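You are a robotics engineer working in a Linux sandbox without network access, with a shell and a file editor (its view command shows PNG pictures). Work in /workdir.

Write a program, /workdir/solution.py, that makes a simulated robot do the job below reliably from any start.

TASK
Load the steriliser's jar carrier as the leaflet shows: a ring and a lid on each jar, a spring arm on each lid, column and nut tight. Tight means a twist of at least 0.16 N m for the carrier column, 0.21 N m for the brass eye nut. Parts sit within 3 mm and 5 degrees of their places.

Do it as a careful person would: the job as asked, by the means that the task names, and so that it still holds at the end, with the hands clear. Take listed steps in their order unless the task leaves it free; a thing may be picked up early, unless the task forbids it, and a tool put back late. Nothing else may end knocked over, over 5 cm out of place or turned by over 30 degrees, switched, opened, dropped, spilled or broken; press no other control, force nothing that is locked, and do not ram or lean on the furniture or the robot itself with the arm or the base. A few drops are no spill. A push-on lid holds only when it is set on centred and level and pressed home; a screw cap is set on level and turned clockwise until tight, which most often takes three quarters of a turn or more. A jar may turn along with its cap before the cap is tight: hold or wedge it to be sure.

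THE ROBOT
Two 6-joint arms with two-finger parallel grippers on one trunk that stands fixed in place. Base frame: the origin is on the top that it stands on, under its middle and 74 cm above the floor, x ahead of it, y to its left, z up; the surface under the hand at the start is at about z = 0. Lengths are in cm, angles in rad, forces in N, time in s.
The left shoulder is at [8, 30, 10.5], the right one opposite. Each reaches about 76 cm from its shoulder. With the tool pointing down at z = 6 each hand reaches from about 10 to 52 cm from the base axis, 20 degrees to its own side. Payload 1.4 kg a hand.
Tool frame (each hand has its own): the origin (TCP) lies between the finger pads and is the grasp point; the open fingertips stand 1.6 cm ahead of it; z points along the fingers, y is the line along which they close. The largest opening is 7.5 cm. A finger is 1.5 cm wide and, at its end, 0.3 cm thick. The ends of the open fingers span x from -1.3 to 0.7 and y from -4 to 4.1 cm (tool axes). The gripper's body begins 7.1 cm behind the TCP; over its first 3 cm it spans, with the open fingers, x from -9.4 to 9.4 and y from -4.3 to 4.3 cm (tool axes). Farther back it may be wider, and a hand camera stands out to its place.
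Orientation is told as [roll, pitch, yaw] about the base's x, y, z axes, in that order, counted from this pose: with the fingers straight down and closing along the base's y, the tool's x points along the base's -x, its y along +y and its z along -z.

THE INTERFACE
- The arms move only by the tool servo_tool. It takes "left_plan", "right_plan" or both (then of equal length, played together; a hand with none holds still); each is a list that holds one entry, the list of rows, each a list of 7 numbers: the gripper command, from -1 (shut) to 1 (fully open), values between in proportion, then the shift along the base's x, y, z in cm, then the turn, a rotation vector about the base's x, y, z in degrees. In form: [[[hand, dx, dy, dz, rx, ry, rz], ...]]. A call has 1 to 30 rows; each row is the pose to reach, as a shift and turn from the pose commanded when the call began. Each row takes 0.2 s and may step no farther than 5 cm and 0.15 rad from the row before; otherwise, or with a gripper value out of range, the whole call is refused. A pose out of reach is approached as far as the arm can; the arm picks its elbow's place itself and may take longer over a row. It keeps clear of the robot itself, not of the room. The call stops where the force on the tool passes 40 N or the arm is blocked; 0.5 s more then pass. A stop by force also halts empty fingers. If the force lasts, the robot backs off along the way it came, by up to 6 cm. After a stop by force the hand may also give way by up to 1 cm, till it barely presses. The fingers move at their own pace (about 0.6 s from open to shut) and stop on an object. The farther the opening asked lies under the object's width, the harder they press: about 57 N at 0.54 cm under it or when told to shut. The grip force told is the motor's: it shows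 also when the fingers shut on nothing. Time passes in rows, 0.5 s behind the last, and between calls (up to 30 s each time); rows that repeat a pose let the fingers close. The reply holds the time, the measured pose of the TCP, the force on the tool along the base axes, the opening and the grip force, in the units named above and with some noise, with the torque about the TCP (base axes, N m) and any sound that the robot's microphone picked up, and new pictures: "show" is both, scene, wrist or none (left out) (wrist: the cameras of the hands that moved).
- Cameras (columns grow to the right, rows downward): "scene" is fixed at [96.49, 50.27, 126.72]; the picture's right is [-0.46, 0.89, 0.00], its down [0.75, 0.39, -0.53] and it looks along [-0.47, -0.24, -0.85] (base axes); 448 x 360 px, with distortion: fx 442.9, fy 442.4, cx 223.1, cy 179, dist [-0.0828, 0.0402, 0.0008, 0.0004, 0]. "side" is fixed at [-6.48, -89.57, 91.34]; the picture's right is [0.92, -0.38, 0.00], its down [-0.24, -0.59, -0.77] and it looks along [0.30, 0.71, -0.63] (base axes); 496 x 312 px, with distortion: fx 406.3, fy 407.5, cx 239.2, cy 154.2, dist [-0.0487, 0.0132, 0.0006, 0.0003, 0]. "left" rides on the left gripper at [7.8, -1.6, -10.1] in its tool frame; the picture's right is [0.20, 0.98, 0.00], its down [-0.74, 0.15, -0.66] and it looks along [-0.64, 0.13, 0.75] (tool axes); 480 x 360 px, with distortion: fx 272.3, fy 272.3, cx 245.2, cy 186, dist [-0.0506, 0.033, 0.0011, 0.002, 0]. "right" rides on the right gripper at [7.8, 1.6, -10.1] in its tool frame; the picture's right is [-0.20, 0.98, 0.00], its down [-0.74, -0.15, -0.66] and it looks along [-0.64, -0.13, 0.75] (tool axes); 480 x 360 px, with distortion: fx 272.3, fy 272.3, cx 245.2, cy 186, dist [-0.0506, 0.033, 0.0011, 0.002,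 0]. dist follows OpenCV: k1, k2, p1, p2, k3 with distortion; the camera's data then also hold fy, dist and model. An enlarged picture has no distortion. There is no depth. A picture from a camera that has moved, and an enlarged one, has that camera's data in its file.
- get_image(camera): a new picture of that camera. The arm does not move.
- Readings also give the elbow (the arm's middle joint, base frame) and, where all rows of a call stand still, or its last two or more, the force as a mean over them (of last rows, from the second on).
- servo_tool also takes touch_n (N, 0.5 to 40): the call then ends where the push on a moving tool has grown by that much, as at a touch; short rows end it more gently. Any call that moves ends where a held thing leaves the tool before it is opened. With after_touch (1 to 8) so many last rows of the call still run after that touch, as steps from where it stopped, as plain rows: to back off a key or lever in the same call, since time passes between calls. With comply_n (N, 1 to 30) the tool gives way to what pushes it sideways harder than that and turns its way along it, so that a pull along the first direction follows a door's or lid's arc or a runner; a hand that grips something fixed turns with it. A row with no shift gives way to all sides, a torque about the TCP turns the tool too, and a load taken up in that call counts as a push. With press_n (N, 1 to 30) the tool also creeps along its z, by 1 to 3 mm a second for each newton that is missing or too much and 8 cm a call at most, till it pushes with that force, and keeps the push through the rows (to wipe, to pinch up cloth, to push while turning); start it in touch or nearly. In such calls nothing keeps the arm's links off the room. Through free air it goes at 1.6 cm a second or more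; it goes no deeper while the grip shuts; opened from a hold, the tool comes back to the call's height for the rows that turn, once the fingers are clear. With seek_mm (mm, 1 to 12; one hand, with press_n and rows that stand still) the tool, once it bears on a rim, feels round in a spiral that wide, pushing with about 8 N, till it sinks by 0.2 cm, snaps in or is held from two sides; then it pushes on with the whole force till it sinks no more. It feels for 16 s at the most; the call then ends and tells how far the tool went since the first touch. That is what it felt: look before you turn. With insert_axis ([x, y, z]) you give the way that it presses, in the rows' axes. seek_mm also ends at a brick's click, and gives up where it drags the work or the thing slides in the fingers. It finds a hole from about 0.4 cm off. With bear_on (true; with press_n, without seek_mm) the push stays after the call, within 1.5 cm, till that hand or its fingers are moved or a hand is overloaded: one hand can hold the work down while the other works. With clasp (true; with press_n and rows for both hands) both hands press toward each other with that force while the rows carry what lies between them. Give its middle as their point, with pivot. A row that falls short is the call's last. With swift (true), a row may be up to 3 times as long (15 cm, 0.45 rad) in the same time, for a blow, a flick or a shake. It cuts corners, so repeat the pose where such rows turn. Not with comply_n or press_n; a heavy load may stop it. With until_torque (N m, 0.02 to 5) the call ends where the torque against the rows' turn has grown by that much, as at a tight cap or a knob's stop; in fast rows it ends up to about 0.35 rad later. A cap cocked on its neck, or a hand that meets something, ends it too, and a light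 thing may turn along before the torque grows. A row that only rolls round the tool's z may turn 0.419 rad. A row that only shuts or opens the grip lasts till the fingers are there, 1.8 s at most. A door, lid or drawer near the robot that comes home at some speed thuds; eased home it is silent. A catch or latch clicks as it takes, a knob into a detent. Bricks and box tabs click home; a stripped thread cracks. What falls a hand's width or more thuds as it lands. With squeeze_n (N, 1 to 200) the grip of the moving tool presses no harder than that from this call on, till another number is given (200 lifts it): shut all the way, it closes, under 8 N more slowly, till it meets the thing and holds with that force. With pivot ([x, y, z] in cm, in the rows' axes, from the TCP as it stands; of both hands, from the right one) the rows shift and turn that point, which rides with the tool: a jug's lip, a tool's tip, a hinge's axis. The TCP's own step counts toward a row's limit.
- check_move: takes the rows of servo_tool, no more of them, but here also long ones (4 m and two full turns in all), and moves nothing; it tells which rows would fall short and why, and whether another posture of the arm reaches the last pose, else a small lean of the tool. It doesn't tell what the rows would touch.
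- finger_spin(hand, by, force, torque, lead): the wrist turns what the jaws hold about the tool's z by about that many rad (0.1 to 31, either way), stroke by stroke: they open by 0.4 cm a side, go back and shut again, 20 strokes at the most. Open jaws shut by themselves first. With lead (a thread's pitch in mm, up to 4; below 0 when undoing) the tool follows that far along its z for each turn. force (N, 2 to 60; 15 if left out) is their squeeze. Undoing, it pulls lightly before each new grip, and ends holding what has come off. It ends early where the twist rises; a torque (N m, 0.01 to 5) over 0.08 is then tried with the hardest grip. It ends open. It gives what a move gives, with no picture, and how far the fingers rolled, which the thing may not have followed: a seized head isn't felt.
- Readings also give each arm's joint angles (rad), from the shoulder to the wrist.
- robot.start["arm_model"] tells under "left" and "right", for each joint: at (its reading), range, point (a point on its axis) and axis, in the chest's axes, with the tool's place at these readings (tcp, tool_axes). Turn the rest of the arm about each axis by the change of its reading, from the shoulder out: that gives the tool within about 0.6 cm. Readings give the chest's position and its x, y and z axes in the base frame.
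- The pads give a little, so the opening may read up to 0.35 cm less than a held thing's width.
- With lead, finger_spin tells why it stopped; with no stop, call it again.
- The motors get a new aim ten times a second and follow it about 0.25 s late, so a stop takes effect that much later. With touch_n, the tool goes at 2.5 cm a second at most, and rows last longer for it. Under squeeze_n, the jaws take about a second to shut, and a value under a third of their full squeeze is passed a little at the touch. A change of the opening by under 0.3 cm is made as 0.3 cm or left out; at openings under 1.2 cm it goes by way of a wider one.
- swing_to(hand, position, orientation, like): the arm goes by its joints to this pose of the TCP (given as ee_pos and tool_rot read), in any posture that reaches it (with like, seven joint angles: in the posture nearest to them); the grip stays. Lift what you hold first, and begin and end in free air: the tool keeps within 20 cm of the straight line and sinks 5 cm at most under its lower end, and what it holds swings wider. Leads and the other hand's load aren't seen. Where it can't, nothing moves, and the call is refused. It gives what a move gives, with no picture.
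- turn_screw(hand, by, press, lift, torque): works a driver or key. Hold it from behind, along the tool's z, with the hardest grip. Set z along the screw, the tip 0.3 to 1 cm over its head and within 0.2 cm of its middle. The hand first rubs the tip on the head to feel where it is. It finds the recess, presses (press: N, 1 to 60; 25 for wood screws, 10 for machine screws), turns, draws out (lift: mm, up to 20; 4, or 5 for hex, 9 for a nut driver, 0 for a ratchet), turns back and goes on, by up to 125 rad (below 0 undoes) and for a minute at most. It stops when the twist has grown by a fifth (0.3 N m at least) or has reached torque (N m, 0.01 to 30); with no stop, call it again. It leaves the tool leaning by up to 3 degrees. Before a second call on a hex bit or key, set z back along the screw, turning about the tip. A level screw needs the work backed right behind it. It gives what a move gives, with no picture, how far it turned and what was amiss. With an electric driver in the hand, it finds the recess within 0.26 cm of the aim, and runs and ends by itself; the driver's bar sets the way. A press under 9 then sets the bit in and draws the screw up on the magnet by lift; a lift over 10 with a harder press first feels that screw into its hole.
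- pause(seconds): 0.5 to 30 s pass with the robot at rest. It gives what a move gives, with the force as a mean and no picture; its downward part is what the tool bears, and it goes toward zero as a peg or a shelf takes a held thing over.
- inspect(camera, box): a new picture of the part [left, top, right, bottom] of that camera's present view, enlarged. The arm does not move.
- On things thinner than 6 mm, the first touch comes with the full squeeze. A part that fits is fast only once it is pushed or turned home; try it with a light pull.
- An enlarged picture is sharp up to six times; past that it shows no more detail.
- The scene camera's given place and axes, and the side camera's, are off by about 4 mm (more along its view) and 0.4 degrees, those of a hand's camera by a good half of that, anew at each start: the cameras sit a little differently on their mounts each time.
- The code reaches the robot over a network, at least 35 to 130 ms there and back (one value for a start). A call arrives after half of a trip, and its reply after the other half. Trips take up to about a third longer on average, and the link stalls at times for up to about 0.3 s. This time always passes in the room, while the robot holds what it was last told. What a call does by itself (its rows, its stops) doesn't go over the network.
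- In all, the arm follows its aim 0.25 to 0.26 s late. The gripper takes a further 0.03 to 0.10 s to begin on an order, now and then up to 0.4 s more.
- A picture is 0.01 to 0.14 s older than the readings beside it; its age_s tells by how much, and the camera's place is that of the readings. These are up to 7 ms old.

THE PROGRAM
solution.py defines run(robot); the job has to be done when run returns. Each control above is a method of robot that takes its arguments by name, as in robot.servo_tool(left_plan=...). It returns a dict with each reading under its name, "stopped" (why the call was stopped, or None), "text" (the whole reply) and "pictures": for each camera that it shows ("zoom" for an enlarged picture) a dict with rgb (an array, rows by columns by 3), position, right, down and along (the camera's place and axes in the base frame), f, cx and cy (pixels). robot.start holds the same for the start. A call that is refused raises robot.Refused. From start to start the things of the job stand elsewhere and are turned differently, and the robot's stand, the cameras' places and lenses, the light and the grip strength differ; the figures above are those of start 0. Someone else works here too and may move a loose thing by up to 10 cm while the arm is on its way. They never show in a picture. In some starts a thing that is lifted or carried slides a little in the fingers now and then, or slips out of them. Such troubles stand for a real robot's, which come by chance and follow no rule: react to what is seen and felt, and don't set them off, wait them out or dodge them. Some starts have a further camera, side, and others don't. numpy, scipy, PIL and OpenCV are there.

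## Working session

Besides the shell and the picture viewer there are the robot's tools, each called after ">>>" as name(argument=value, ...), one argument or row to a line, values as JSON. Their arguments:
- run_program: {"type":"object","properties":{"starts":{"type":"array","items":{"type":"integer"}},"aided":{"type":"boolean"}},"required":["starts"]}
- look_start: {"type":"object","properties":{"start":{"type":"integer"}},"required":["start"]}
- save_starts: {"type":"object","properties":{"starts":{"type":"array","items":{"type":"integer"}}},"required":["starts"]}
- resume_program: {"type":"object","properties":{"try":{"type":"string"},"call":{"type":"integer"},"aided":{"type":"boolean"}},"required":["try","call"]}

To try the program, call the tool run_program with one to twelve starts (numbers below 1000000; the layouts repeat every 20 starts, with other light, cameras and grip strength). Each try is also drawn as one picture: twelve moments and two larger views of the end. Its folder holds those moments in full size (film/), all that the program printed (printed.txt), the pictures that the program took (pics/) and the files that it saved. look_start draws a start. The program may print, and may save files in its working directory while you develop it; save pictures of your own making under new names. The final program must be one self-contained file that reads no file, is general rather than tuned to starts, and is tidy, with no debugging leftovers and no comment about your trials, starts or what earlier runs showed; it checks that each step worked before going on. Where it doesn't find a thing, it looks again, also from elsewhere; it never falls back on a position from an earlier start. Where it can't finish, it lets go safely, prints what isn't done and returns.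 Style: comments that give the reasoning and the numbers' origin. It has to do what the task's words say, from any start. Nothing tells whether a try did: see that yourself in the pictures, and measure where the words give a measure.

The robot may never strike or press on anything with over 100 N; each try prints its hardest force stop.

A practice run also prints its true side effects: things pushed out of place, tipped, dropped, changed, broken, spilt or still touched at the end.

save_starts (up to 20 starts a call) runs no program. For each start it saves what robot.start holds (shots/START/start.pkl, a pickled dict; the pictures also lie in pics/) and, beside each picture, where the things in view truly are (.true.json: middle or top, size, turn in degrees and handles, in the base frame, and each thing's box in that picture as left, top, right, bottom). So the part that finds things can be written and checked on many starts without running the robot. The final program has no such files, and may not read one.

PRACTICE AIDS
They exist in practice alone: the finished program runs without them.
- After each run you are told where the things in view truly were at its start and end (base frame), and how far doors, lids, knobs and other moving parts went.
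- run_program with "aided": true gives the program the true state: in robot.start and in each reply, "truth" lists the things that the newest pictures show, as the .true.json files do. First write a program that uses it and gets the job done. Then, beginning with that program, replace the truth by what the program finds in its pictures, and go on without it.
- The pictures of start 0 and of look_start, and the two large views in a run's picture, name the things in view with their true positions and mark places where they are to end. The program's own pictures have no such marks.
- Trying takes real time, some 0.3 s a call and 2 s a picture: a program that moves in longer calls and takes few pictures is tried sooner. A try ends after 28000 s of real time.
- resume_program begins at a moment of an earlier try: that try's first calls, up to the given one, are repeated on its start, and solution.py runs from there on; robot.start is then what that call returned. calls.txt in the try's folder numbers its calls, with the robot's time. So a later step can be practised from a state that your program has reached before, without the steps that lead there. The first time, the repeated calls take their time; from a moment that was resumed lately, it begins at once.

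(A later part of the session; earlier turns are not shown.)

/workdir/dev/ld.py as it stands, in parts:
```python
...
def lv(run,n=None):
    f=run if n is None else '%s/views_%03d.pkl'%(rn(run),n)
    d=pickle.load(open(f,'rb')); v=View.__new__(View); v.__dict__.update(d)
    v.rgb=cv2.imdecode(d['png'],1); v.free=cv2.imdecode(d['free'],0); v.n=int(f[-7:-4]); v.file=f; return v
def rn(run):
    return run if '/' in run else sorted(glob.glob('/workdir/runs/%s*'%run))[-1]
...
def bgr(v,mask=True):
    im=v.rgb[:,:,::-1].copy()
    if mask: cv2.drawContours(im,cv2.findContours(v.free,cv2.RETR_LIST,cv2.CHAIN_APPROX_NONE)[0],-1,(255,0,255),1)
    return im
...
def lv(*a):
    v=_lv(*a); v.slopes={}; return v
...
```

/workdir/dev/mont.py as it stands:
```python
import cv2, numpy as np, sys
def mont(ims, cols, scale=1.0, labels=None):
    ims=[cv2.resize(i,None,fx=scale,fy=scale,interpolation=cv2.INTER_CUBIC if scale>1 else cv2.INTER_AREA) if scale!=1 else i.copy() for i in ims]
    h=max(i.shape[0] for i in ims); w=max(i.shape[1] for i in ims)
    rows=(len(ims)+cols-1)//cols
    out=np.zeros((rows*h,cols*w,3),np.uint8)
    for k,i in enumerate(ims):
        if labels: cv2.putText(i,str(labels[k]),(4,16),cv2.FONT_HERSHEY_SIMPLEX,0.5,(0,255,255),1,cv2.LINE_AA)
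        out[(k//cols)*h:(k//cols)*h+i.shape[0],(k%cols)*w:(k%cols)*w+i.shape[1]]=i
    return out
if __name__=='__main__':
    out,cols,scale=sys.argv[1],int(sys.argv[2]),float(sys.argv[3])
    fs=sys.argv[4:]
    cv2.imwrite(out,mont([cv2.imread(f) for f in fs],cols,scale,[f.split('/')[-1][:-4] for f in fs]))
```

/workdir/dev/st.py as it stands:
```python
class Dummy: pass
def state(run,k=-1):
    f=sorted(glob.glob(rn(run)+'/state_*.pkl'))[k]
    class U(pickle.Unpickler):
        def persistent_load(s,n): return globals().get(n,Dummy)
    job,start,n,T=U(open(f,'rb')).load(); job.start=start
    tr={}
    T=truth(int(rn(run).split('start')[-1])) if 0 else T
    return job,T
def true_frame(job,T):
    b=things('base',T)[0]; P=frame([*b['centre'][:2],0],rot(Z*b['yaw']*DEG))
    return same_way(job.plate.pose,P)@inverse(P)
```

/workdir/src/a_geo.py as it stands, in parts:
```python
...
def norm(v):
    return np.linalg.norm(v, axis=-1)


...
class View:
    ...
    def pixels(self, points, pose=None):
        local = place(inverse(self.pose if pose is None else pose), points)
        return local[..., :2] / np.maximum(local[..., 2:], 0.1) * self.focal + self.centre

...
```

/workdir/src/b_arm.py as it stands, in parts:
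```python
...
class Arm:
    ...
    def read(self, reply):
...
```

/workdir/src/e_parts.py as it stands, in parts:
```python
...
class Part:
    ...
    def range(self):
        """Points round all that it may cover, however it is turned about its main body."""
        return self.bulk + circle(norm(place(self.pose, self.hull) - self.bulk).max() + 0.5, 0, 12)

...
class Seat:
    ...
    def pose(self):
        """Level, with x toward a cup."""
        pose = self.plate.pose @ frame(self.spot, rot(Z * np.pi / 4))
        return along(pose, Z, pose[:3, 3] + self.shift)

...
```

>>> run_program(
  starts=[140,141,142,143,144,145,146,147,148,149,150,151],
  aided=true,
)

```text
start 140: the program ran to its end; ended at 2449 s after 1200 calls; force stops 0; side effects: none; picture: runs/051_start140/film.png
truly, at the start (base frame, cm): round carrier base middle [27.9, 13.1, 1.0], turned 77.0 degrees; small cherry jar middle [20.1, 56.4, 3.9], turned -41.0 degrees; rubber jar ring middle [26.7, -6.1, 1.8], turned -90.0 degrees; glass jar lid middle [35.7, -15.6, 1.5], turned -90.0 degrees; small cherry jar middle [17.1, 42.7, 3.5], turned 117.0 degrees; rubber jar ring middle [26.7, -15.6, 1.8], turned -90.0 degrees; glass jar lid middle [50.5, -25.0, 1.2], turned -89.0 degrees; small cherry jar middle [35.8, 55.5, 4.3], turned -90.0 degrees; rubber jar ring middle [26.6, -25.1, 1.8], turned -90.0 degrees; glass jar lid middle [46.4, -1.7, 1.5], turned 88.0 degrees; small cherry jar middle [48.8, 56.9, 4.3], turned -153.0 degrees; rubber jar ring middle [35.7, -6.1, 1.8], turned -90.0 degrees; glass jar lid middle [49.6, -11.2, 1.4], turned -107.0 degrees; four-armed lid spring middle [40.3, 40.0, 2.5], turned -45.0 degrees; carrier column middle [17.7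, 32.4, 1.4], turned 100.0 degrees; brass eye nut middle [36.6, -21.4, 2.2], turned 161.0 degrees
truly, at the end (base frame, cm): round carrier base middle [28.0, 13.1, 1.0], turned 77.0 degrees; small cherry jar middle [33.4, 16.4, 4.3], turned -128.0 degrees; rubber jar ring middle [31.4, 7.6, 6.9], turned 105.0 degrees; glass jar lid middle [33.5, 16.4, 7.7], turned -167.0 degrees; small cherry jar middle [31.3, 7.7, 4.3], turned 16.0 degrees; rubber jar ring middle [22.5, 9.5, 6.9], turned -30.0 degrees; glass jar lid middle [24.5, 18.5, 7.7], turned 17.0 degrees; small cherry jar middle [22.5, 9.6, 4.3], turned 156.0 degrees; rubber jar ring middle [24.6, 18.3, 6.9], turned 121.0 degrees; glass jar lid middle [31.3, 7.7, 7.7], turned 81.0 degrees; small cherry jar middle [24.5, 18.4, 4.3], turned 98.0 degrees; rubber jar ring middle [33.5, 16.4, 6.9], turned 104.0 degrees; glass jar lid middle [22.5, 9.7, 7.7], turned -88.0 degrees; four-armed lid spring middle [27.9, 13.1, 9.1], turned -148.0 degrees; carrier column middle [28.0, 13.1, 6.1], turned -93.0 degrees; brass eye nut middle [28.0, 13.1, 12.0], turned -7.0 degrees
the jar is not where it was
the ring is not where it was
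the ring is not where it was
the spring is not where it was
the eye nut is not where it was
The carrier is loaded.

start 141: the program ran to its end; ended at 1478 s after 781 calls; force stops 0; side effects: none; picture: runs/051_start141/film.png
truly, at the start (base frame, cm): round carrier base middle [31.7, 24.0, 1.0], turned -72.0 degrees; small cherry jar middle [26.8, 65.5, 4.3], turned -90.0 degrees; rubber jar ring middle [27.1, 4.6, 1.8], turned -90.0 degrees; glass jar lid middle [36.0, -5.0, 1.5], turned -90.0 degrees; small cherry jar middle [18.3, 51.8, 3.5], turned -35.0 degrees; rubber jar ring middle [27.0, -4.9, 1.8], turned -90.0 degrees; glass jar lid middle [37.4, -16.6, 1.5], turned 30.0 degrees; small cherry jar middle [34.2, 57.1, 4.3], turned -74.0 degrees; rubber jar ring middle [27.0, -14.4, 1.8], turned -90.0 degrees; glass jar lid middle [46.4, 3.6, 1.5], turned -71.0 degrees; small cherry jar middle [51.2, 53.1, 3.9], turned 109.0 degrees; rubber jar ring middle [36.1, 4.5, 1.8], turned -90.0 degrees; glass jar lid middle [45.0, -5.0, 1.5], turned -90.0 degrees; four-armed lid spring middle [40.4, 40.0, 1.4], turned -93.0 degrees; carrier column middle [19.7, 41.8, 1.4], turned 169.0 degrees; brass eye nut middle [45.0, -18.6, 2.2], turned 40.0 degrees
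truly, at the end (base frame, cm): round carrier base middle [31.9, 24.0, 1.0], turned -72.0 degrees; small cherry jar middle [28.9, 18.3, 4.3], turned -163.0 degrees; rubber jar ring middle [37.6, 21.0, 7.0], turned -51.0 degrees; glass jar lid middle [36.0, -5.0, 1.5], turned -90.0 degrees; small cherry jar middle [37.6, 21.1, 4.3], turned 119.0 degrees; rubber jar ring middle [34.9, 29.8, 7.0], turned 168.0 degrees; glass jar lid middle [37.4, -16.6, 1.5], turned 31.0 degrees; small cherry jar middle [34.8, 29.7, 4.3], turned -71.0 degrees; rubber jar ring middle [29.0, 18.2, 7.0], turned -90.0 degrees; glass jar lid middle [46.4, 3.5, 1.5], turned -71.0 degrees; small cherry jar middle [26.2, 26.9, 4.3], turned 19.0 degrees; rubber jar ring middle [30.0, 28.2, 3.4], turned 82.0 degrees; glass jar lid middle [45.0, -5.0, 1.5], turned -90.0 degrees; four-armed lid spring middle [40.4, 40.0, 1.4], turned -93.0 degrees; carrier column middle [31.9, 24.0, 6.1], turned -68.0 degrees; brass eye nut middle [45.2, -18.4, 2.2], turned 40.0 degrees
the ring is not where it was
no hand can get the ring to its place
no hand can get the ring to its place
no hand can get the ring to its place
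no hand can get the ring to its place
no hand can get the ring to its place
Not done: no hand can get the ring to its place. On the carrier so far: ['column', 'jar', 'jar', 'jar', 'jar', 'ring', 'ring', 'ring']

start 142: the program ran to its end; ended at 1137 s after 594 calls; force stops 0; side effects: none; picture: runs/051_start142/film.png
truly, at the start (base frame, cm): round carrier base middle [36.0, 18.6, 1.0], turned -170.0 degrees; small cherry jar middle [27.8, 58.0, 4.3], turned -85.0 degrees; rubber jar ring middle [26.8, -1.0, 1.8], turned -90.0 degrees; glass jar lid middle [35.8, -10.5, 1.5], turned -90.0 degrees; small cherry jar middle [25.9, 42.5, 4.3], turned 98.0 degrees; rubber jar ring middle [26.8, -10.5, 1.8], turned -90.0 degrees; glass jar lid middle [36.8, -26.3, 1.2], turned 70.0 degrees; small cherry jar middle [34.9, 59.7, 4.3], turned -85.0 degrees; rubber jar ring middle [26.8, -20.0, 1.8], turned -90.0 degrees; glass jar lid middle [44.8, -1.0, 1.5], turned -90.0 degrees; small cherry jar middle [50.0, 62.5, 4.0], turned 126.0 degrees; rubber jar ring middle [35.8, -1.0, 1.8], turned -90.0 degrees; glass jar lid middle [44.8, -10.5, 1.5], turned -90.0 degrees; four-armed lid spring middle [42.5, 40.3, 1.5], turned 88.0 degrees; carrier column middle [24.4, 38.0, 2.3], turned 86.0 degrees; brass eye nut middle [61.3, -7.9, 1.4], turned -106.0 degrees
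truly, at the end (base frame, cm): round carrier base middle [36.2, 18.6, 1.0], turned -170.0 degrees; small cherry jar middle [39.9, 23.7, 4.3], turned -154.0 degrees; rubber jar ring middle [41.4, 14.7, 7.0], turned -90.0 degrees; glass jar lid middle [35.9, -10.5, 1.5], turned -90.0 degrees; small cherry jar middle [41.4, 14.8, 4.3], turned 47.0 degrees; rubber jar ring middle [32.5, 13.2, 7.0], turned -46.0 degrees; glass jar lid middle [36.8, -26.4, 1.2], turned 70.0 degrees; small cherry jar middle [32.5, 13.3, 4.3], turned 167.0 degrees; rubber jar ring middle [33.7, 19.7, 3.6], turned 51.0 degrees; glass jar lid middle [44.9, -1.0, 1.5], turned -90.0 degrees; small cherry jar middle [31.0, 22.2, 4.3], turned 10.0 degrees; rubber jar ring middle [40.0, 23.7, 7.0], turned 150.0 degrees; glass jar lid middle [44.9, -10.5, 1.5], turned -90.0 degrees; four-armed lid spring middle [42.5, 40.3, 1.5], turned 88.0 degrees; carrier column middle [36.2, 18.6, 6.1], turned 69.0 degrees; brass eye nut middle [61.3, -7.9, 1.4], turned -106.0 degrees
the ring is not where it was
no hand can get the ring to its place
no hand can get the ring to its place
no hand can get the ring to its place
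no hand can get the ring to its place
no hand can get the ring to its place
Not done: no hand can get the ring to its place. On the carrier so far: ['column', 'jar', 'jar', 'jar', 'jar', 'ring', 'ring', 'ring']

start 143: the program ran to its end; ended at 2678 s after 1349 calls; force stops 0; side effects: none; picture: runs/051_start143/film.png
truly, at the start (base frame, cm): round carrier base middle [27.8, 20.0, 1.0], turned -90.0 degrees; small cherry jar middle [3.2, 52.7, 3.5], turned -161.0 degrees; rubber jar ring middle [21.6, -1.5, 1.8], turned -92.0 degrees; glass jar lid middle [34.1, -9.8, 1.5], turned 112.0 degrees; small cherry jar middle [13.7, 52.4, 3.5], turned -3.0 degrees; rubber jar ring middle [21.3, -11.0, 1.8], turned -92.0 degrees; glass jar lid middle [34.3, -23.4, 1.5], turned 46.0 degrees; small cherry jar middle [30.8, 60.5, 4.3], turned -90.0 degrees; rubber jar ring middle [21.1, -20.5, 1.8], turned -92.0 degrees; glass jar lid middle [41.3, 3.4, 1.3], turned 79.0 degrees; small cherry jar middle [42.0, 60.9, 4.3], turned -76.0 degrees; rubber jar ring middle [30.6, -1.7, 1.8], turned -92.0 degrees; glass jar lid middle [42.6, -12.1, 1.5], turned 23.0 degrees; four-armed lid spring middle [35.3, 34.6, 1.5], turned 159.0 degrees; carrier column middle [14.0, 41.3, 1.4], turned 154.0 degrees; brass eye nut middle [27.4, -7.5, 2.2], turned -172.0 degrees
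truly, at the end (base frame, cm): round carrier base middle [27.7, 20.1, 1.0], turned -90.0 degrees; small cherry jar middle [32.1, 15.6, 4.3], turned -65.0 degrees; rubber jar ring middle [32.1, 15.5, 6.9], turned -76.0 degrees; glass jar lid middle [32.2, 24.6, 7.7], turned -168.0 degrees; small cherry jar middle [32.2, 24.6, 4.3], turned 40.0 degrees; rubber jar ring middle [23.2, 15.5, 6.9], turned 85.0 degrees; glass jar lid middle [23.2, 24.7, 7.7], turned 30.0 degrees; small cherry jar middle [23.1, 15.6, 4.3], turned 164.0 degrees; rubber jar ring middle [23.3, 24.7, 6.9], turned -123.0 degrees; glass jar lid middle [32.0, 15.5, 7.7], turned -156.0 degrees; small cherry jar middle [23.2, 24.7, 4.3], turned 162.0 degrees; rubber jar ring middle [32.2, 24.6, 6.9], turned -151.0 degrees; glass jar lid middle [23.1, 15.6, 7.7], turned 40.0 degrees; four-armed lid spring middle [27.8, 20.0, 9.1], turned 45.0 degrees; carrier column middle [27.7, 20.1, 6.1], turned -135.0 degrees; brass eye nut middle [27.7, 20.1, 12.0], turned -100.0 degrees
the column is not where it was
the jar is not where it was
the eye nut is not where it was
the eye nut did not come tight
The carrier is loaded.

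start 144: the program ran to its end; ended at 2198 s after 1135 calls; force stops 0; side effects: none; picture: runs/051_start144/film.png
truly, at the start (base frame, cm): round carrier base middle [30.9, 32.6, 1.0], turned -7.0 degrees; small cherry jar middle [9.9, 64.4, 3.5], turned -107.0 degrees; rubber jar ring middle [20.9, 8.9, 1.8], turned -85.0 degrees; glass jar lid middle [30.8, -1.4, 1.5], turned 27.0 degrees; small cherry jar middle [22.6, 60.8, 4.3], turned 77.0 degrees; rubber jar ring middle [21.8, -0.6, 1.8], turned -85.0 degrees; glass jar lid middle [31.1, -11.2, 1.5], turned -112.0 degrees; small cherry jar middle [32.7, 68.3, 4.3], turned 5.0 degrees; rubber jar ring middle [22.6, -10.0, 1.8], turned -85.0 degrees; glass jar lid middle [40.4, 12.6, 1.5], turned 81.0 degrees; small cherry jar middle [44.1, 70.5, 4.3], turned 18.0 degrees; rubber jar ring middle [29.9, 9.7, 1.8], turned -85.0 degrees; glass jar lid middle [44.0, 0.5, 1.5], turned 29.0 degrees; four-armed lid spring middle [36.7, 51.1, 1.5], turned -16.0 degrees; carrier column middle [14.6, 56.9, 1.5], turned -139.0 degrees; brass eye nut middle [40.6, -13.0, 2.2], turned 52.0 degrees
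truly, at the end (base frame, cm): round carrier base middle [31.0, 32.6, 1.0], turned -7.0 degrees; small cherry jar middle [36.0, 36.5, 4.3], turned 160.0 degrees; rubber jar ring middle [36.1, 36.4, 6.9], turned 139.0 degrees; glass jar lid middle [34.9, 27.5, 7.7], turned 39.0 degrees; small cherry jar middle [25.9, 28.7, 4.3], turned -125.0 degrees; rubber jar ring middle [27.1, 37.7, 6.9], turned 141.0 degrees; glass jar lid middle [27.0, 37.7, 7.7], turned -123.0 degrees; small cherry jar middle [34.9, 27.5, 4.3], turned -112.0 degrees; rubber jar ring middle [26.0, 28.7, 6.9], turned 99.0 degrees; glass jar lid middle [35.9, 36.4, 7.7], turned 152.0 degrees; small cherry jar middle [27.0, 37.7, 4.3], turned -83.0 degrees; rubber jar ring middle [35.0, 27.4, 6.9], turned 172.0 degrees; glass jar lid middle [25.8, 28.6, 7.7], turned 82.0 degrees; four-armed lid spring middle [31.0, 32.7, 9.1], turned -142.0 degrees; carrier column middle [31.0, 32.6, 6.1], turned 22.0 degrees; brass eye nut middle [31.0, 32.6, 12.0], turned 71.0 degrees
the jar is not where it was
the jar is not where it was
the ring is not where it was
the ring is not where it was
the lid is not where it was
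the spring is not where it was
The carrier is loaded.

start 145: the program ran to its end; ended at 1419 s after 802 calls; force stops 0; side effects: none; picture: runs/051_start145/film.png
truly, at the start (base frame, cm): round carrier base middle [27.5, 29.6, 1.0], turned -89.0 degrees; small cherry jar middle [1.1, 64.2, 3.5], turned -106.0 degrees; rubber jar ring middle [21.7, 12.7, 1.8], turned -91.0 degrees; glass jar lid middle [28.7, 1.3, 1.5], turned -180.0 degrees; small cherry jar middle [12.6, 62.6, 3.5], turned 12.0 degrees; rubber jar ring middle [21.5, 3.2, 1.8], turned -91.0 degrees; glass jar lid middle [34.2, -10.4, 1.5], turned 144.0 degrees; small cherry jar middle [30.8, 70.5, 4.3], turned -90.0 degrees; rubber jar ring middle [21.4, -6.3, 1.8], turned -91.0 degrees; glass jar lid middle [39.7, 12.4, 1.5], turned -91.0 degrees; small cherry jar middle [39.8, 70.5, 4.3], turned -90.0 degrees; rubber jar ring middle [30.7, 12.5, 1.8], turned -91.0 degrees; glass jar lid middle [45.3, -3.9, 1.2], turned 73.0 degrees; four-armed lid spring middle [33.6, 46.5, 1.5], turned 75.0 degrees; carrier column middle [12.8, 49.5, 1.4], turned 91.0 degrees; brass eye nut middle [38.2, -3.6, 2.2], turned 24.0 degrees
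truly, at the end (base frame, cm): round carrier base middle [27.4, 29.6, 1.0], turned -89.0 degrees; small cherry jar middle [32.0, 25.2, 4.3], turned 166.0 degrees; rubber jar ring middle [21.7, 12.7, 1.8], turned -91.0 degrees; glass jar lid middle [28.7, 1.3, 1.5], turned -180.0 degrees; small cherry jar middle [23.0, 25.0, 4.3], turned -75.0 degrees; rubber jar ring middle [21.5, 3.2, 1.8], turned -91.0 degrees; glass jar lid middle [34.2, -10.4, 1.5], turned 144.0 degrees; small cherry jar middle [31.9, 34.1, 4.3], turned -41.0 degrees; rubber jar ring middle [21.4, -6.3, 1.8], turned -91.0 degrees; glass jar lid middle [39.7, 12.4, 1.5], turned -91.0 degrees; small cherry jar middle [13.3, 26.4, 2.7], turned -156.0 degrees; rubber jar ring middle [30.7, 12.5, 1.8], turned -91.0 degrees; glass jar lid middle [45.3, -3.9, 1.2], turned 73.0 degrees; four-armed lid spring middle [33.6, 46.5, 1.5], turned 74.0 degrees; carrier column middle [27.4, 29.6, 6.1], turned 165.0 degrees; brass eye nut middle [38.2, -3.6, 2.2], turned 24.0 degrees
the column is not where it was
the jar is not where it was
the jar is not where it was
no hand can get the jar to its place
no hand can get the jar to its place
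no hand can get the jar to its place
Not done: the jar could not be put on. On the carrier so far: ['column', 'jar', 'jar', 'jar']

start 146: the program ran to its end; ended at 1470 s after 789 calls; force stops 0; side effects: none; picture: runs/051_start146/film.png
truly, at the start (base frame, cm): round carrier base middle [32.6, 12.2, 1.0], turned -92.0 degrees; small cherry jar middle [28.4, 53.8, 4.3], turned -169.0 degrees; rubber jar ring middle [27.4, -7.2, 1.8], turned -89.0 degrees; glass jar lid middle [35.9, -15.2, 1.5], turned -127.0 degrees; small cherry jar middle [21.3, 44.9, 3.9], turned 3.0 degrees; rubber jar ring middle [27.5, -16.7, 1.8], turned -89.0 degrees; glass jar lid middle [36.5, -30.2, 1.5], turned -85.0 degrees; small cherry jar middle [39.7, 48.8, 4.3], turned 14.0 degrees; rubber jar ring middle [27.7, -26.2, 1.8], turned -89.0 degrees; glass jar lid middle [47.5, -9.7, 1.5], turned -92.0 degrees; small cherry jar middle [47.8, 54.5, 4.3], turned -176.0 degrees; rubber jar ring middle [36.4, -7.1, 1.8], turned -89.0 degrees; glass jar lid middle [45.5, -16.4, 1.5], turned -89.0 degrees; four-armed lid spring middle [37.4, 29.3, 1.4], turned 104.0 degrees; carrier column middle [21.2, 31.8, 1.4], turned 126.0 degrees; brass eye nut middle [45.2, -33.2, 1.4], turned -99.0 degrees
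truly, at the end (base frame, cm): round carrier base middle [32.7, 12.2, 1.0], turned -92.0 degrees; small cherry jar middle [37.3, 16.6, 4.3], turned -53.0 degrees; rubber jar ring middle [37.0, 7.3, 7.0], turned 92.0 degrees; glass jar lid middle [36.9, 7.3, 7.8], turned -127.0 degrees; small cherry jar middle [36.9, 7.4, 4.3], turned -63.0 degrees; rubber jar ring middle [27.9, 7.8, 7.0], turned -84.0 degrees; glass jar lid middle [28.3, 16.9, 7.8], turned 107.0 degrees; small cherry jar middle [27.9, 7.8, 4.3], turned 102.0 degrees; rubber jar ring middle [28.3, 16.8, 7.0], turned 17.0 degrees; glass jar lid middle [37.3, 16.7, 7.8], turned -17.0 degrees; small cherry jar middle [28.3, 16.8, 4.3], turned 74.0 degrees; rubber jar ring middle [37.3, 16.5, 7.0], turned 9.0 degrees; glass jar lid middle [27.9, 7.8, 7.8], turned -44.0 degrees; four-armed lid spring middle [37.1, 12.0, 3.9], turned 136.0 degrees; carrier column middle [32.7, 12.2, 6.1], turned 46.0 degrees; brass eye nut middle [45.2, -33.2, 1.4], turned -99.0 degrees
the jar is not where it was
the lid is not where it was
the spring is not where it was
the spring is not where it was
no hand can get the spring to its place
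no hand can get the spring to its place
no hand can get the spring to its place
no hand can get the spring to its place
no hand can get the spring to its place
Not done: no hand can get the spring to its place. On the carrier so far: ['column', 'jar', 'jar', 'jar', 'jar', 'ring', 'ring', 'ring', 'ring', 'lid', 'lid', 'lid', 'lid', "column's stud"]

start 147: the program ran to its end; ended at 1146 s after 600 calls; force stops 0; side effects: none; picture: runs/051_start147/film.png
truly, at the start (base frame, cm): round carrier base middle [25.5, 21.5, 1.0], turned 179.0 degrees; small cherry jar middle [10.1, 67.3, 3.5], turned 81.0 degrees; rubber jar ring middle [26.8, 4.0, 1.8], turned -90.0 degrees; glass jar lid middle [36.8, -3.8, 1.5], turned 79.0 degrees; small cherry jar middle [25.4, 55.9, 4.3], turned 118.0 degrees; rubber jar ring middle [26.8, -5.5, 1.8], turned -90.0 degrees; glass jar lid middle [35.8, -15.0, 1.5], turned -90.0 degrees; small cherry jar middle [36.5, 64.8, 4.3], turned -90.0 degrees; rubber jar ring middle [26.8, -15.0, 1.8], turned -90.0 degrees; glass jar lid middle [44.8, 4.0, 1.5], turned -90.0 degrees; small cherry jar middle [47.4, 57.1, 4.3], turned -162.0 degrees; rubber jar ring middle [35.8, 4.0, 1.8], turned -90.0 degrees; glass jar lid middle [49.8, -8.0, 1.3], turned -55.0 degrees; four-armed lid spring middle [39.2, 42.8, 1.8], turned -3.0 degrees; carrier column middle [21.6, 43.9, 1.9], turned 120.0 degrees; brass eye nut middle [45.6, -20.8, 1.4], turned -150.0 degrees
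truly, at the end (base frame, cm): round carrier base middle [25.6, 21.5, 1.0], turned 179.0 degrees; small cherry jar middle [30.2, 26.0, 4.3], turned -102.0 degrees; rubber jar ring middle [30.1, 17.0, 7.0], turned -78.0 degrees; glass jar lid middle [36.8, -3.8, 1.5], turned 79.0 degrees; small cherry jar middle [30.1, 17.0, 4.3], turned -124.0 degrees; rubber jar ring middle [21.0, 17.0, 7.0], turned -19.0 degrees; glass jar lid middle [35.8, -15.0, 1.5], turned -90.0 degrees; small cherry jar middle [21.0, 17.1, 4.3], turned 145.0 degrees; rubber jar ring middle [25.2, 21.5, 1.0], turned 10.0 degrees; glass jar lid middle [44.8, 4.0, 1.5], turned -90.0 degrees; small cherry jar middle [21.1, 26.2, 4.3], turned 104.0 degrees; rubber jar ring middle [30.2, 26.0, 7.0], turned 147.0 degrees; glass jar lid middle [49.9, -8.0, 1.3], turned -55.0 degrees; four-armed lid spring middle [39.2, 42.7, 1.8], turned -3.0 degrees; carrier column middle [25.6, 21.5, 6.1], turned 31.0 degrees; brass eye nut middle [45.6, -20.8, 1.4], turned -150.0 degrees
the ring is not where it was
the ring is not where it was
no hand can get the ring to its place
no hand can get the ring to its place
no hand can get the ring to its place
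no hand can get the ring to its place
no hand can get the ring to its place
Not done: no hand can get the ring to its place. On the carrier so far: ['column', 'jar', 'jar', 'jar', 'jar', 'ring', 'ring', 'ring']

start 148: the program ran to its end; ended at 1176 s after 588 calls; force stops 0; side effects: none; picture: runs/051_start148/film.png
truly, at the start (base frame, cm): round carrier base middle [29.8, 23.0, 1.0], turned 8.0 degrees; small cherry jar middle [14.9, 69.0, 3.5], turned 68.0 degrees; rubber jar ring middle [26.8, 4.0, 1.8], turned -90.0 degrees; glass jar lid middle [35.3, -3.5, 1.5], turned 11.0 degrees; small cherry jar middle [23.8, 42.3, 4.3], turned -116.0 degrees; rubber jar ring middle [26.8, -5.5, 1.8], turned -90.0 degrees; glass jar lid middle [40.8, -18.7, 1.5], turned -172.0 degrees; small cherry jar middle [35.8, 65.5, 4.3], turned -90.0 degrees; rubber jar ring middle [26.8, -15.0, 1.8], turned -90.0 degrees; glass jar lid middle [47.4, 6.3, 1.5], turned -2.0 degrees; small cherry jar middle [47.3, 67.9, 4.3], turned 167.0 degrees; rubber jar ring middle [35.8, 4.0, 1.8], turned -90.0 degrees; glass jar lid middle [44.8, -5.5, 1.5], turned -90.0 degrees; four-armed lid spring middle [40.8, 46.1, 1.5], turned 70.0 degrees; carrier column middle [18.5, 53.8, 1.4], turned -135.0 degrees; brass eye nut middle [42.6, -11.9, 2.2], turned 155.0 degrees
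truly, at the end (base frame, cm): round carrier base middle [29.9, 23.0, 1.0], turned 8.0 degrees; small cherry jar middle [33.7, 28.2, 4.3], turned -106.0 degrees; rubber jar ring middle [35.1, 19.1, 7.0], turned -77.0 degrees; glass jar lid middle [35.3, -3.5, 1.5], turned 11.0 degrees; small cherry jar middle [35.0, 19.1, 4.3], turned 25.0 degrees; rubber jar ring middle [26.8, -5.5, 1.8], turned -90.0 degrees; glass jar lid middle [40.8, -18.7, 1.5], turned -173.0 degrees; small cherry jar middle [24.7, 26.8, 4.3], turned -75.0 degrees; rubber jar ring middle [26.8, -15.0, 1.8], turned -90.0 degrees; glass jar lid middle [47.4, 6.3, 1.5], turned -2.0 degrees; small cherry jar middle [26.0, 17.9, 4.3], turned 121.0 degrees; rubber jar ring middle [34.1, 24.1, 3.4], turned 158.0 degrees; glass jar lid middle [44.8, -5.5, 1.5], turned -90.0 degrees; four-armed lid spring middle [40.8, 46.1, 1.5], turned 70.0 degrees; carrier column middle [29.9, 23.0, 6.1], turned -127.0 degrees; brass eye nut middle [42.4, -11.8, 2.2], turned 155.0 degrees
the jar is not where it was
the ring is not where it was
no hand can get the ring to its place
no hand can get the ring to its place
no hand can get the ring to its place
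no hand can get the ring to its place
no hand can get the ring to its place
Not done: no hand can get the ring to its place. On the carrier so far: ['column', 'jar', 'jar', 'jar', 'jar', 'ring']

start 149: the program ran to its end; ended at 1540 s after 821 calls; force stops 0; side effects: none; picture: runs/051_start149/film.png
truly, at the start (base frame, cm): round carrier base middle [28.1, 14.2, 1.0], turned 167.0 degrees; small cherry jar middle [24.9, 55.8, 4.3], turned 4.0 degrees; rubber jar ring middle [27.9, -6.0, 1.8], turned -91.0 degrees; glass jar lid middle [36.6, -15.7, 1.5], turned -91.0 degrees; small cherry jar middle [17.3, 33.1, 3.5], turned 140.0 degrees; rubber jar ring middle [27.6, -15.5, 1.8], turned -91.0 degrees; glass jar lid middle [38.9, -23.6, 1.5], turned 13.0 degrees; small cherry jar middle [35.8, 55.5, 4.3], turned -90.0 degrees; rubber jar ring middle [27.4, -25.0, 1.8], turned -91.0 degrees; glass jar lid middle [45.9, -6.4, 1.5], turned -91.0 degrees; small cherry jar middle [44.8, 55.5, 4.3], turned -90.0 degrees; rubber jar ring middle [36.9, -6.2, 1.8], turned -91.0 degrees; glass jar lid middle [44.2, -15.4, 1.5], turned 99.0 degrees; four-armed lid spring middle [40.3, 40.0, 2.5], turned -45.0 degrees; carrier column middle [25.2, 40.7, 2.0], turned 109.0 degrees; brass eye nut middle [45.3, -33.6, 1.4], turned 98.0 degrees
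truly, at the end (base frame, cm): round carrier base middle [28.1, 14.4, 1.0], turned 167.0 degrees; small cherry jar middle [33.4, 17.7, 4.3], turned -74.0 degrees; rubber jar ring middle [31.4, 8.9, 6.9], turned -1.0 degrees; glass jar lid middle [33.3, 17.7, 7.7], turned -60.0 degrees; small cherry jar middle [31.3, 9.0, 4.3], turned -50.0 degrees; rubber jar ring middle [22.6, 11.0, 6.9], turned -88.0 degrees; glass jar lid middle [24.7, 19.9, 7.7], turned 58.0 degrees; small cherry jar middle [22.6, 11.0, 4.3], turned 153.0 degrees; rubber jar ring middle [24.7, 19.9, 6.9], turned 1.0 degrees; glass jar lid middle [31.3, 9.0, 7.7], turned -151.0 degrees; small cherry jar middle [24.7, 19.9, 4.3], turned -179.0 degrees; rubber jar ring middle [33.4, 17.7, 6.9], turned 9.0 degrees; glass jar lid middle [22.6, 11.0, 7.7], turned 175.0 degrees; four-armed lid spring middle [28.0, 14.4, 9.1], turned 32.0 degrees; carrier column middle [28.1, 14.4, 6.1], turned -110.0 degrees; brass eye nut middle [26.2, 7.2, 3.0], turned 114.0 degrees
the ring is not where it was
the ring is not where it was
the spring is not where it was
the eye nut is not where it was
no hand can get the eye nut to its place
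no hand can get the eye nut to its place
no hand can get the eye nut to its place
no hand can get the eye nut to its place
no hand can get the eye nut to its place
Not done: no hand can get the eye nut to its place. On the carrier so far: ['column', 'jar', 'jar', 'jar', 'jar', 'ring', 'ring', 'ring', 'ring', 'lid', 'lid', 'lid', 'lid', "column's stud", 'spring']

start 150: the program ran to its end; ended at 2356 s after 1200 calls; force stops 0; side effects: none; picture: runs/051_start150/film.png
truly, at the start (base frame, cm): round carrier base middle [25.8, 24.6, 1.0], turned -95.0 degrees; small cherry jar middle [19.2, 65.9, 4.3], turned 12.0 degrees; rubber jar ring middle [21.7, 3.8, 1.8], turned -94.0 degrees; glass jar lid middle [30.0, -6.3, 1.5], turned -94.0 degrees; small cherry jar middle [21.8, 56.5, 4.3], turned -90.0 degrees; rubber jar ring middle [21.0, -5.7, 1.8], turned -94.0 degrees; glass jar lid middle [29.0, -19.2, 1.5], turned 147.0 degrees; small cherry jar middle [27.5, 64.6, 4.3], turned 130.0 degrees; rubber jar ring middle [20.4, -15.2, 1.8], turned -94.0 degrees; glass jar lid middle [39.6, 2.5, 1.5], turned -94.0 degrees; small cherry jar middle [39.8, 65.5, 4.3], turned -90.0 degrees; rubber jar ring middle [30.7, 3.1, 1.8], turned -94.0 degrees; glass jar lid middle [40.8, -10.6, 1.5], turned 0.0 degrees; four-armed lid spring middle [35.3, 40.6, 1.5], turned 52.0 degrees; carrier column middle [8.2, 47.5, 1.4], turned 177.0 degrees; brass eye nut middle [41.8, -18.0, 2.2], turned 99.0 degrees
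truly, at the end (base frame, cm): round carrier base middle [26.1, 24.6, 1.0], turned -96.0 degrees; small cherry jar middle [31.1, 28.7, 4.3], turned -167.0 degrees; rubber jar ring middle [30.2, 19.7, 6.9], turned -140.0 degrees; glass jar lid middle [31.1, 28.7, 7.7], turned -40.0 degrees; small cherry jar middle [30.1, 19.7, 4.3], turned -152.0 degrees; rubber jar ring middle [21.1, 20.5, 6.9], turned 30.0 degrees; glass jar lid middle [22.1, 29.4, 7.7], turned -159.0 degrees; small cherry jar middle [21.1, 20.5, 4.3], turned 51.0 degrees; rubber jar ring middle [22.1, 29.5, 6.9], turned -50.0 degrees; glass jar lid middle [30.1, 19.7, 7.7], turned -71.0 degrees; small cherry jar middle [22.1, 29.5, 4.3], turned -156.0 degrees; rubber jar ring middle [31.1, 28.7, 6.9], turned 109.0 degrees; glass jar lid middle [21.1, 20.4, 7.7], turned 66.0 degrees; four-armed lid spring middle [26.1, 24.5, 9.1], turned 40.0 degrees; carrier column middle [26.1, 24.6, 6.1], turned 82.0 degrees; brass eye nut middle [26.0, 24.6, 12.0], turned 66.0 degrees
the jar is not where it was
the ring is not where it was
the ring is not where it was
the ring is not where it was
the eye nut is not where it was
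The carrier is loaded.

start 151: the program ran to its end; ended at 1790 s after 924 calls; force stops 0; side effects: none; picture: runs/051_start151/film.png
truly, at the start (base frame, cm): round carrier base middle [27.2, 13.9, 1.0], turned -177.0 degrees; small cherry jar middle [23.8, 48.8, 4.3], turned -122.0 degrees; rubber jar ring middle [26.8, -6.0, 1.8], turned -90.0 degrees; glass jar lid middle [35.8, -15.5, 1.5], turned -90.0 degrees; small cherry jar middle [17.6, 32.1, 3.5], turned -98.0 degrees; rubber jar ring middle [26.8, -15.5, 1.8], turned -90.0 degrees; glass jar lid middle [41.6, -26.1, 1.5], turned -137.0 degrees; small cherry jar middle [39.4, 56.3, 4.3], turned 159.0 degrees; rubber jar ring middle [26.8, -25.0, 1.8], turned -90.0 degrees; glass jar lid middle [44.8, -6.0, 1.5], turned -90.0 degrees; small cherry jar middle [48.3, 56.3, 4.3], turned 46.0 degrees; rubber jar ring middle [35.8, -6.0, 1.8], turned -90.0 degrees; glass jar lid middle [47.3, -14.2, 1.5], turned 28.0 degrees; four-armed lid spring middle [41.0, 35.5, 2.1], turned -96.0 degrees; carrier column middle [26.5, 32.2, 2.2], turned 110.0 degrees; brass eye nut middle [50.5, -27.9, 1.4], turned -4.0 degrees
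truly, at the end (base frame, cm): round carrier base middle [27.4, 13.7, 1.0], turned -178.0 degrees; small cherry jar middle [31.7, 18.3, 4.3], turned -152.0 degrees; rubber jar ring middle [25.3, 5.3, 3.2], turned -178.0 degrees; glass jar lid middle [35.8, -15.5, 1.5], turned -90.0 degrees; small cherry jar middle [32.1, 9.2, 4.3], turned -47.0 degrees; rubber jar ring middle [31.8, 18.3, 7.0], turned 60.0 degrees; glass jar lid middle [41.6, -26.1, 1.5], turned -137.0 degrees; small cherry jar middle [23.0, 8.9, 4.3], turned 24.0 degrees; rubber jar ring middle [22.9, 8.9, 7.0], turned -96.0 degrees; glass jar lid middle [44.8, -6.0, 1.5], turned -90.0 degrees; small cherry jar middle [22.8, 18.0, 4.3], turned -58.0 degrees; rubber jar ring middle [32.2, 9.2, 7.0], turned 73.0 degrees; glass jar lid middle [47.3, -14.2, 1.5], turned 28.0 degrees; four-armed lid spring middle [41.0, 35.5, 2.1], turned -96.0 degrees; carrier column middle [27.4, 13.7, 6.1], turned -120.0 degrees; brass eye nut middle [50.5, -27.9, 1.4], turned -4.0 degrees
the column is not where it was
the ring is not where it was
the ring is not where it was
no hand can get the ring to its place
no hand can get the ring to its place
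no hand can get the ring to its place
no hand can get the ring to its place
no hand can get the ring to its place
Not done: no hand can get the ring to its place. On the carrier so far: ['column', 'jar', 'jar', 'jar', 'jar', 'ring', 'ring', 'ring']
```

```bash
cd /workdir; python3 - <<'E'
import cv2,numpy as np,glob,sys
sys.path.insert(0,'dev')
from mont import mont
fs=['runs/051_start%s/end.png'%s for s in (141,142,148,151,147,146,149,145)]
cv2.imwrite('v/a.png',mont([cv2.imread(f) for f in fs],4,0.9,[f[14:17] for f in fs]))
E
grep -H DROP runs/051*/log.txt | grep -e ring -e nut -e 145 | sed 's/runs\/051_start//; s/log.txt://; s/  */ /g; s/array//g' | cut -c1-110
```

```text
140/#565 v150 DROP ring [ 6.8 -5.9 15.2] -> [(([10.1, -9.2, 0.2]), 180)]
140/#783 v209 DROP spring [ 2.3 0.8 16.5] -> [(([2.3, 0.8, 9.1]), 1)]
140/#862 v231 DROP eye nut [ 2. 1.1 17.8] -> [(([10.4, -6.4, 1.4]), 90)]
141/#474 v121 DROP ring [ 2.4 4.6 16.6] -> [(([-0.5, 4.6, 3.4]), 115)]
142/#573 v149 DROP ring [-3.7 3.5 16. ] -> [(([-2.2, 1.7, 3.6]), 90)]
143/#792 v219 DROP eye nut [ 7.4 -6.9 18.7] -> [(([13.5, -6.1, 1.4]), 90)]
144/#519 v140 DROP ring [ 4. -7.2 11.5] -> [(([ 4. , -11.8, 0.6]), 171)]
144/#579 v157 DROP ring [ 4.9 -7.4 11.2] -> [(([ 7.4, -11.3, 0.2]), 180)]
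144/#835 v229 DROP spring [ 1.1 12.7 16. ] -> [(([ 1.1, 12.7, 1.5]), 0)]
145/#215 v86 DROP column [-2.7 12.6 10.2] -> [(([-2.8, 12.8, 5.3]), 0)]
145/#412 v118 DROP jar [ 2.7 10.7 13.8] -> [(([16.4, 1. , 2.7]), 90)]
145/#496 v141 DROP jar [ 1.4 5.8 18.7] -> [(([-14.4, -2.9, 2.7]), 90)]
146/#742 v200 DROP spring [ 1.4 0.1 15.8] -> [(([4.4, 0.1, 3.9]), 27)]
147/#525 v137 DROP ring [ -6.3 -10.8 11.2] -> [(([ -5.6, -11.5, 0.6]), 172)]
147/#582 v154 DROP ring [-0.2 0.3 14.5] -> [(([-0.4, -0. , 1. ]), 0)]
148/#519 v135 DROP ring [ 3.5 2.9 15.1] -> [(([4.3, 0.6, 3.4]), 71)]
149/#482 v123 DROP ring [ 4.4 4.6 14.5] -> [(([4.3, 4.6, 7. ]), 0)]
149/#516 v134 DROP ring [-4.5 -4.3 11. ] -> [(([-4.7, -4.3, 7.6]), 13)]
149/#721 v190 DROP spring [ 5.2 4.8 17.6] -> [(([14.3, 11.8, 0.7]), 0)]
149/#802 v212 DROP eye nut [-0.2 -7.6 15.1] -> [(([-0.3, -7.4, 3. ]), 0)]
150/#516 v136 DROP ring [ 5.1 -7.5 11.7] -> [(([ 7.1, -10.7, 0.2]), 180)]
150/#600 v161 DROP ring [-0.1 -7.7 12.8] -> [(([-0. , -8. , 1.6]), 18)]
150/#865 v237 DROP eye nut [ 2.4 0. 16.2] -> [(([16.6, -1.3, 1.4]), 90)]
151/#483 v125 DROP ring [-2.5 -8.5 11.2] -> [(([-2.4, -8.1, 3.2]), 58)]
```

View /workdir/v/a.png

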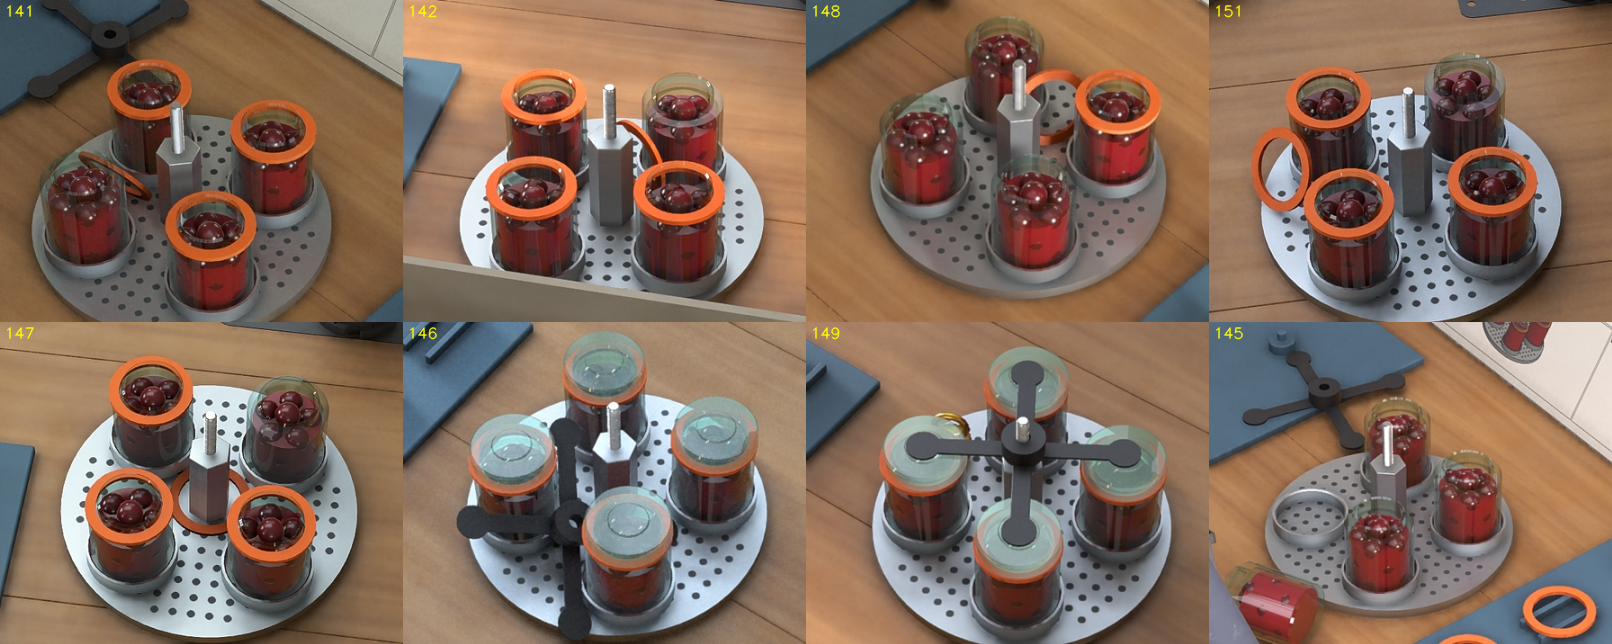

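```bash
cd /workdir; for r in 141 142 148 151; do grep -A8 "DROP ring" runs/051_start$r/log.txt | grep -e confirm -e SEARCH -e SURVEY | sed 's/  */ /g' | cut -c1-130 | head -4; done; cat > dev/t23.py <<'E'
exec(open('/workdir/dev/ld.py').read()); exec(open('/workdir/dev/st.py').read())
CASES=[('051_start141',473,121),('051_start142',572,149),('051_start148',518,135),('051_start151',482,125),('041_start93',647,168)]
def case(run,call):
    S=sorted(glob.glob(rn(run)+'/state_*.pkl')); return state(run,max(j for j,f in enumerate(S) if int(f[-8:-4])<=call))
if __name__=='__main__' and len(sys.argv)>1 and sys.argv[1]=='show':
  ims=[]
  for run,call,n in CASES:
    job,T=case(run,call)
    for k in range(n+1,n+6):
        v=lv(run,k); c=v.pixels((job.plate.middle+3*Z)[None])[0]; s=v.focal[0]/norm(v.pose[:3,3]-job.plate.middle); z=260/(24*s)
        ims.append(cv2.warpAffine(bgr(v),np.array([[z,0,130-z*c[0]],[0,z,110-z*c[1]]]),(260,220),flags=cv2.INTER_CUBIC))
  cv2.imwrite('v/a.png',mont(ims,5,1.0,['']*25))
E
python3 dev/t23.py show
```

```text
#475 v121 SEARCH ring [33.59 29.08 16.64]
#486 v126 SURVEY
#574 v149 SEARCH ring [31.7 21.27 16.02]
#588 v155 confirm ring False 0.06 [41.86 21.54 3.63] moved 1.2 tilt 7.7 err [ 2.11 -2.19 -3.37] true tilt 0
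#590 v156 confirm ring True 0.50 [41.3 13.09 2.79] moved 6.8 tilt 21.3 err [ 0.17 -1.64 -4.21] true tilt 0
#520 v135 SEARCH ring [31.81 25.6 15.06]
#534 v141 confirm ring False 0.30 [34.41 18.35 5.43] moved 2.8 tilt 12.9 err [ 0.63 -0.11 -1.57] true tilt 0
#536 v142 confirm ring False 0.11 [33.93 24.52 0.83] moved 1.9 tilt 19.8 err [ 1.09 1.05 -2.57] true tilt 71
#538 v143 confirm ring False 0.40 [33.87 16.31 3.07] moved 8.2 tilt 16.8 err [ 0.08 -2.15 -3.93] true tilt 0
#484 v125 SEARCH ring [26. 4.65 11.21]
#501 v131 confirm ring False 0.05 [33.9 -6.32 6.08] moved 1.1 tilt 10.6 err [-2.45 0.11 4.28] true tilt 0
#501 v131 SURVEY
#551 v152 confirm ring False 0.12 [27.27 4.21 3.02] moved 0.5 tilt 23.7 err [ 1.17 -0.8 -0.18] true tilt 58
```

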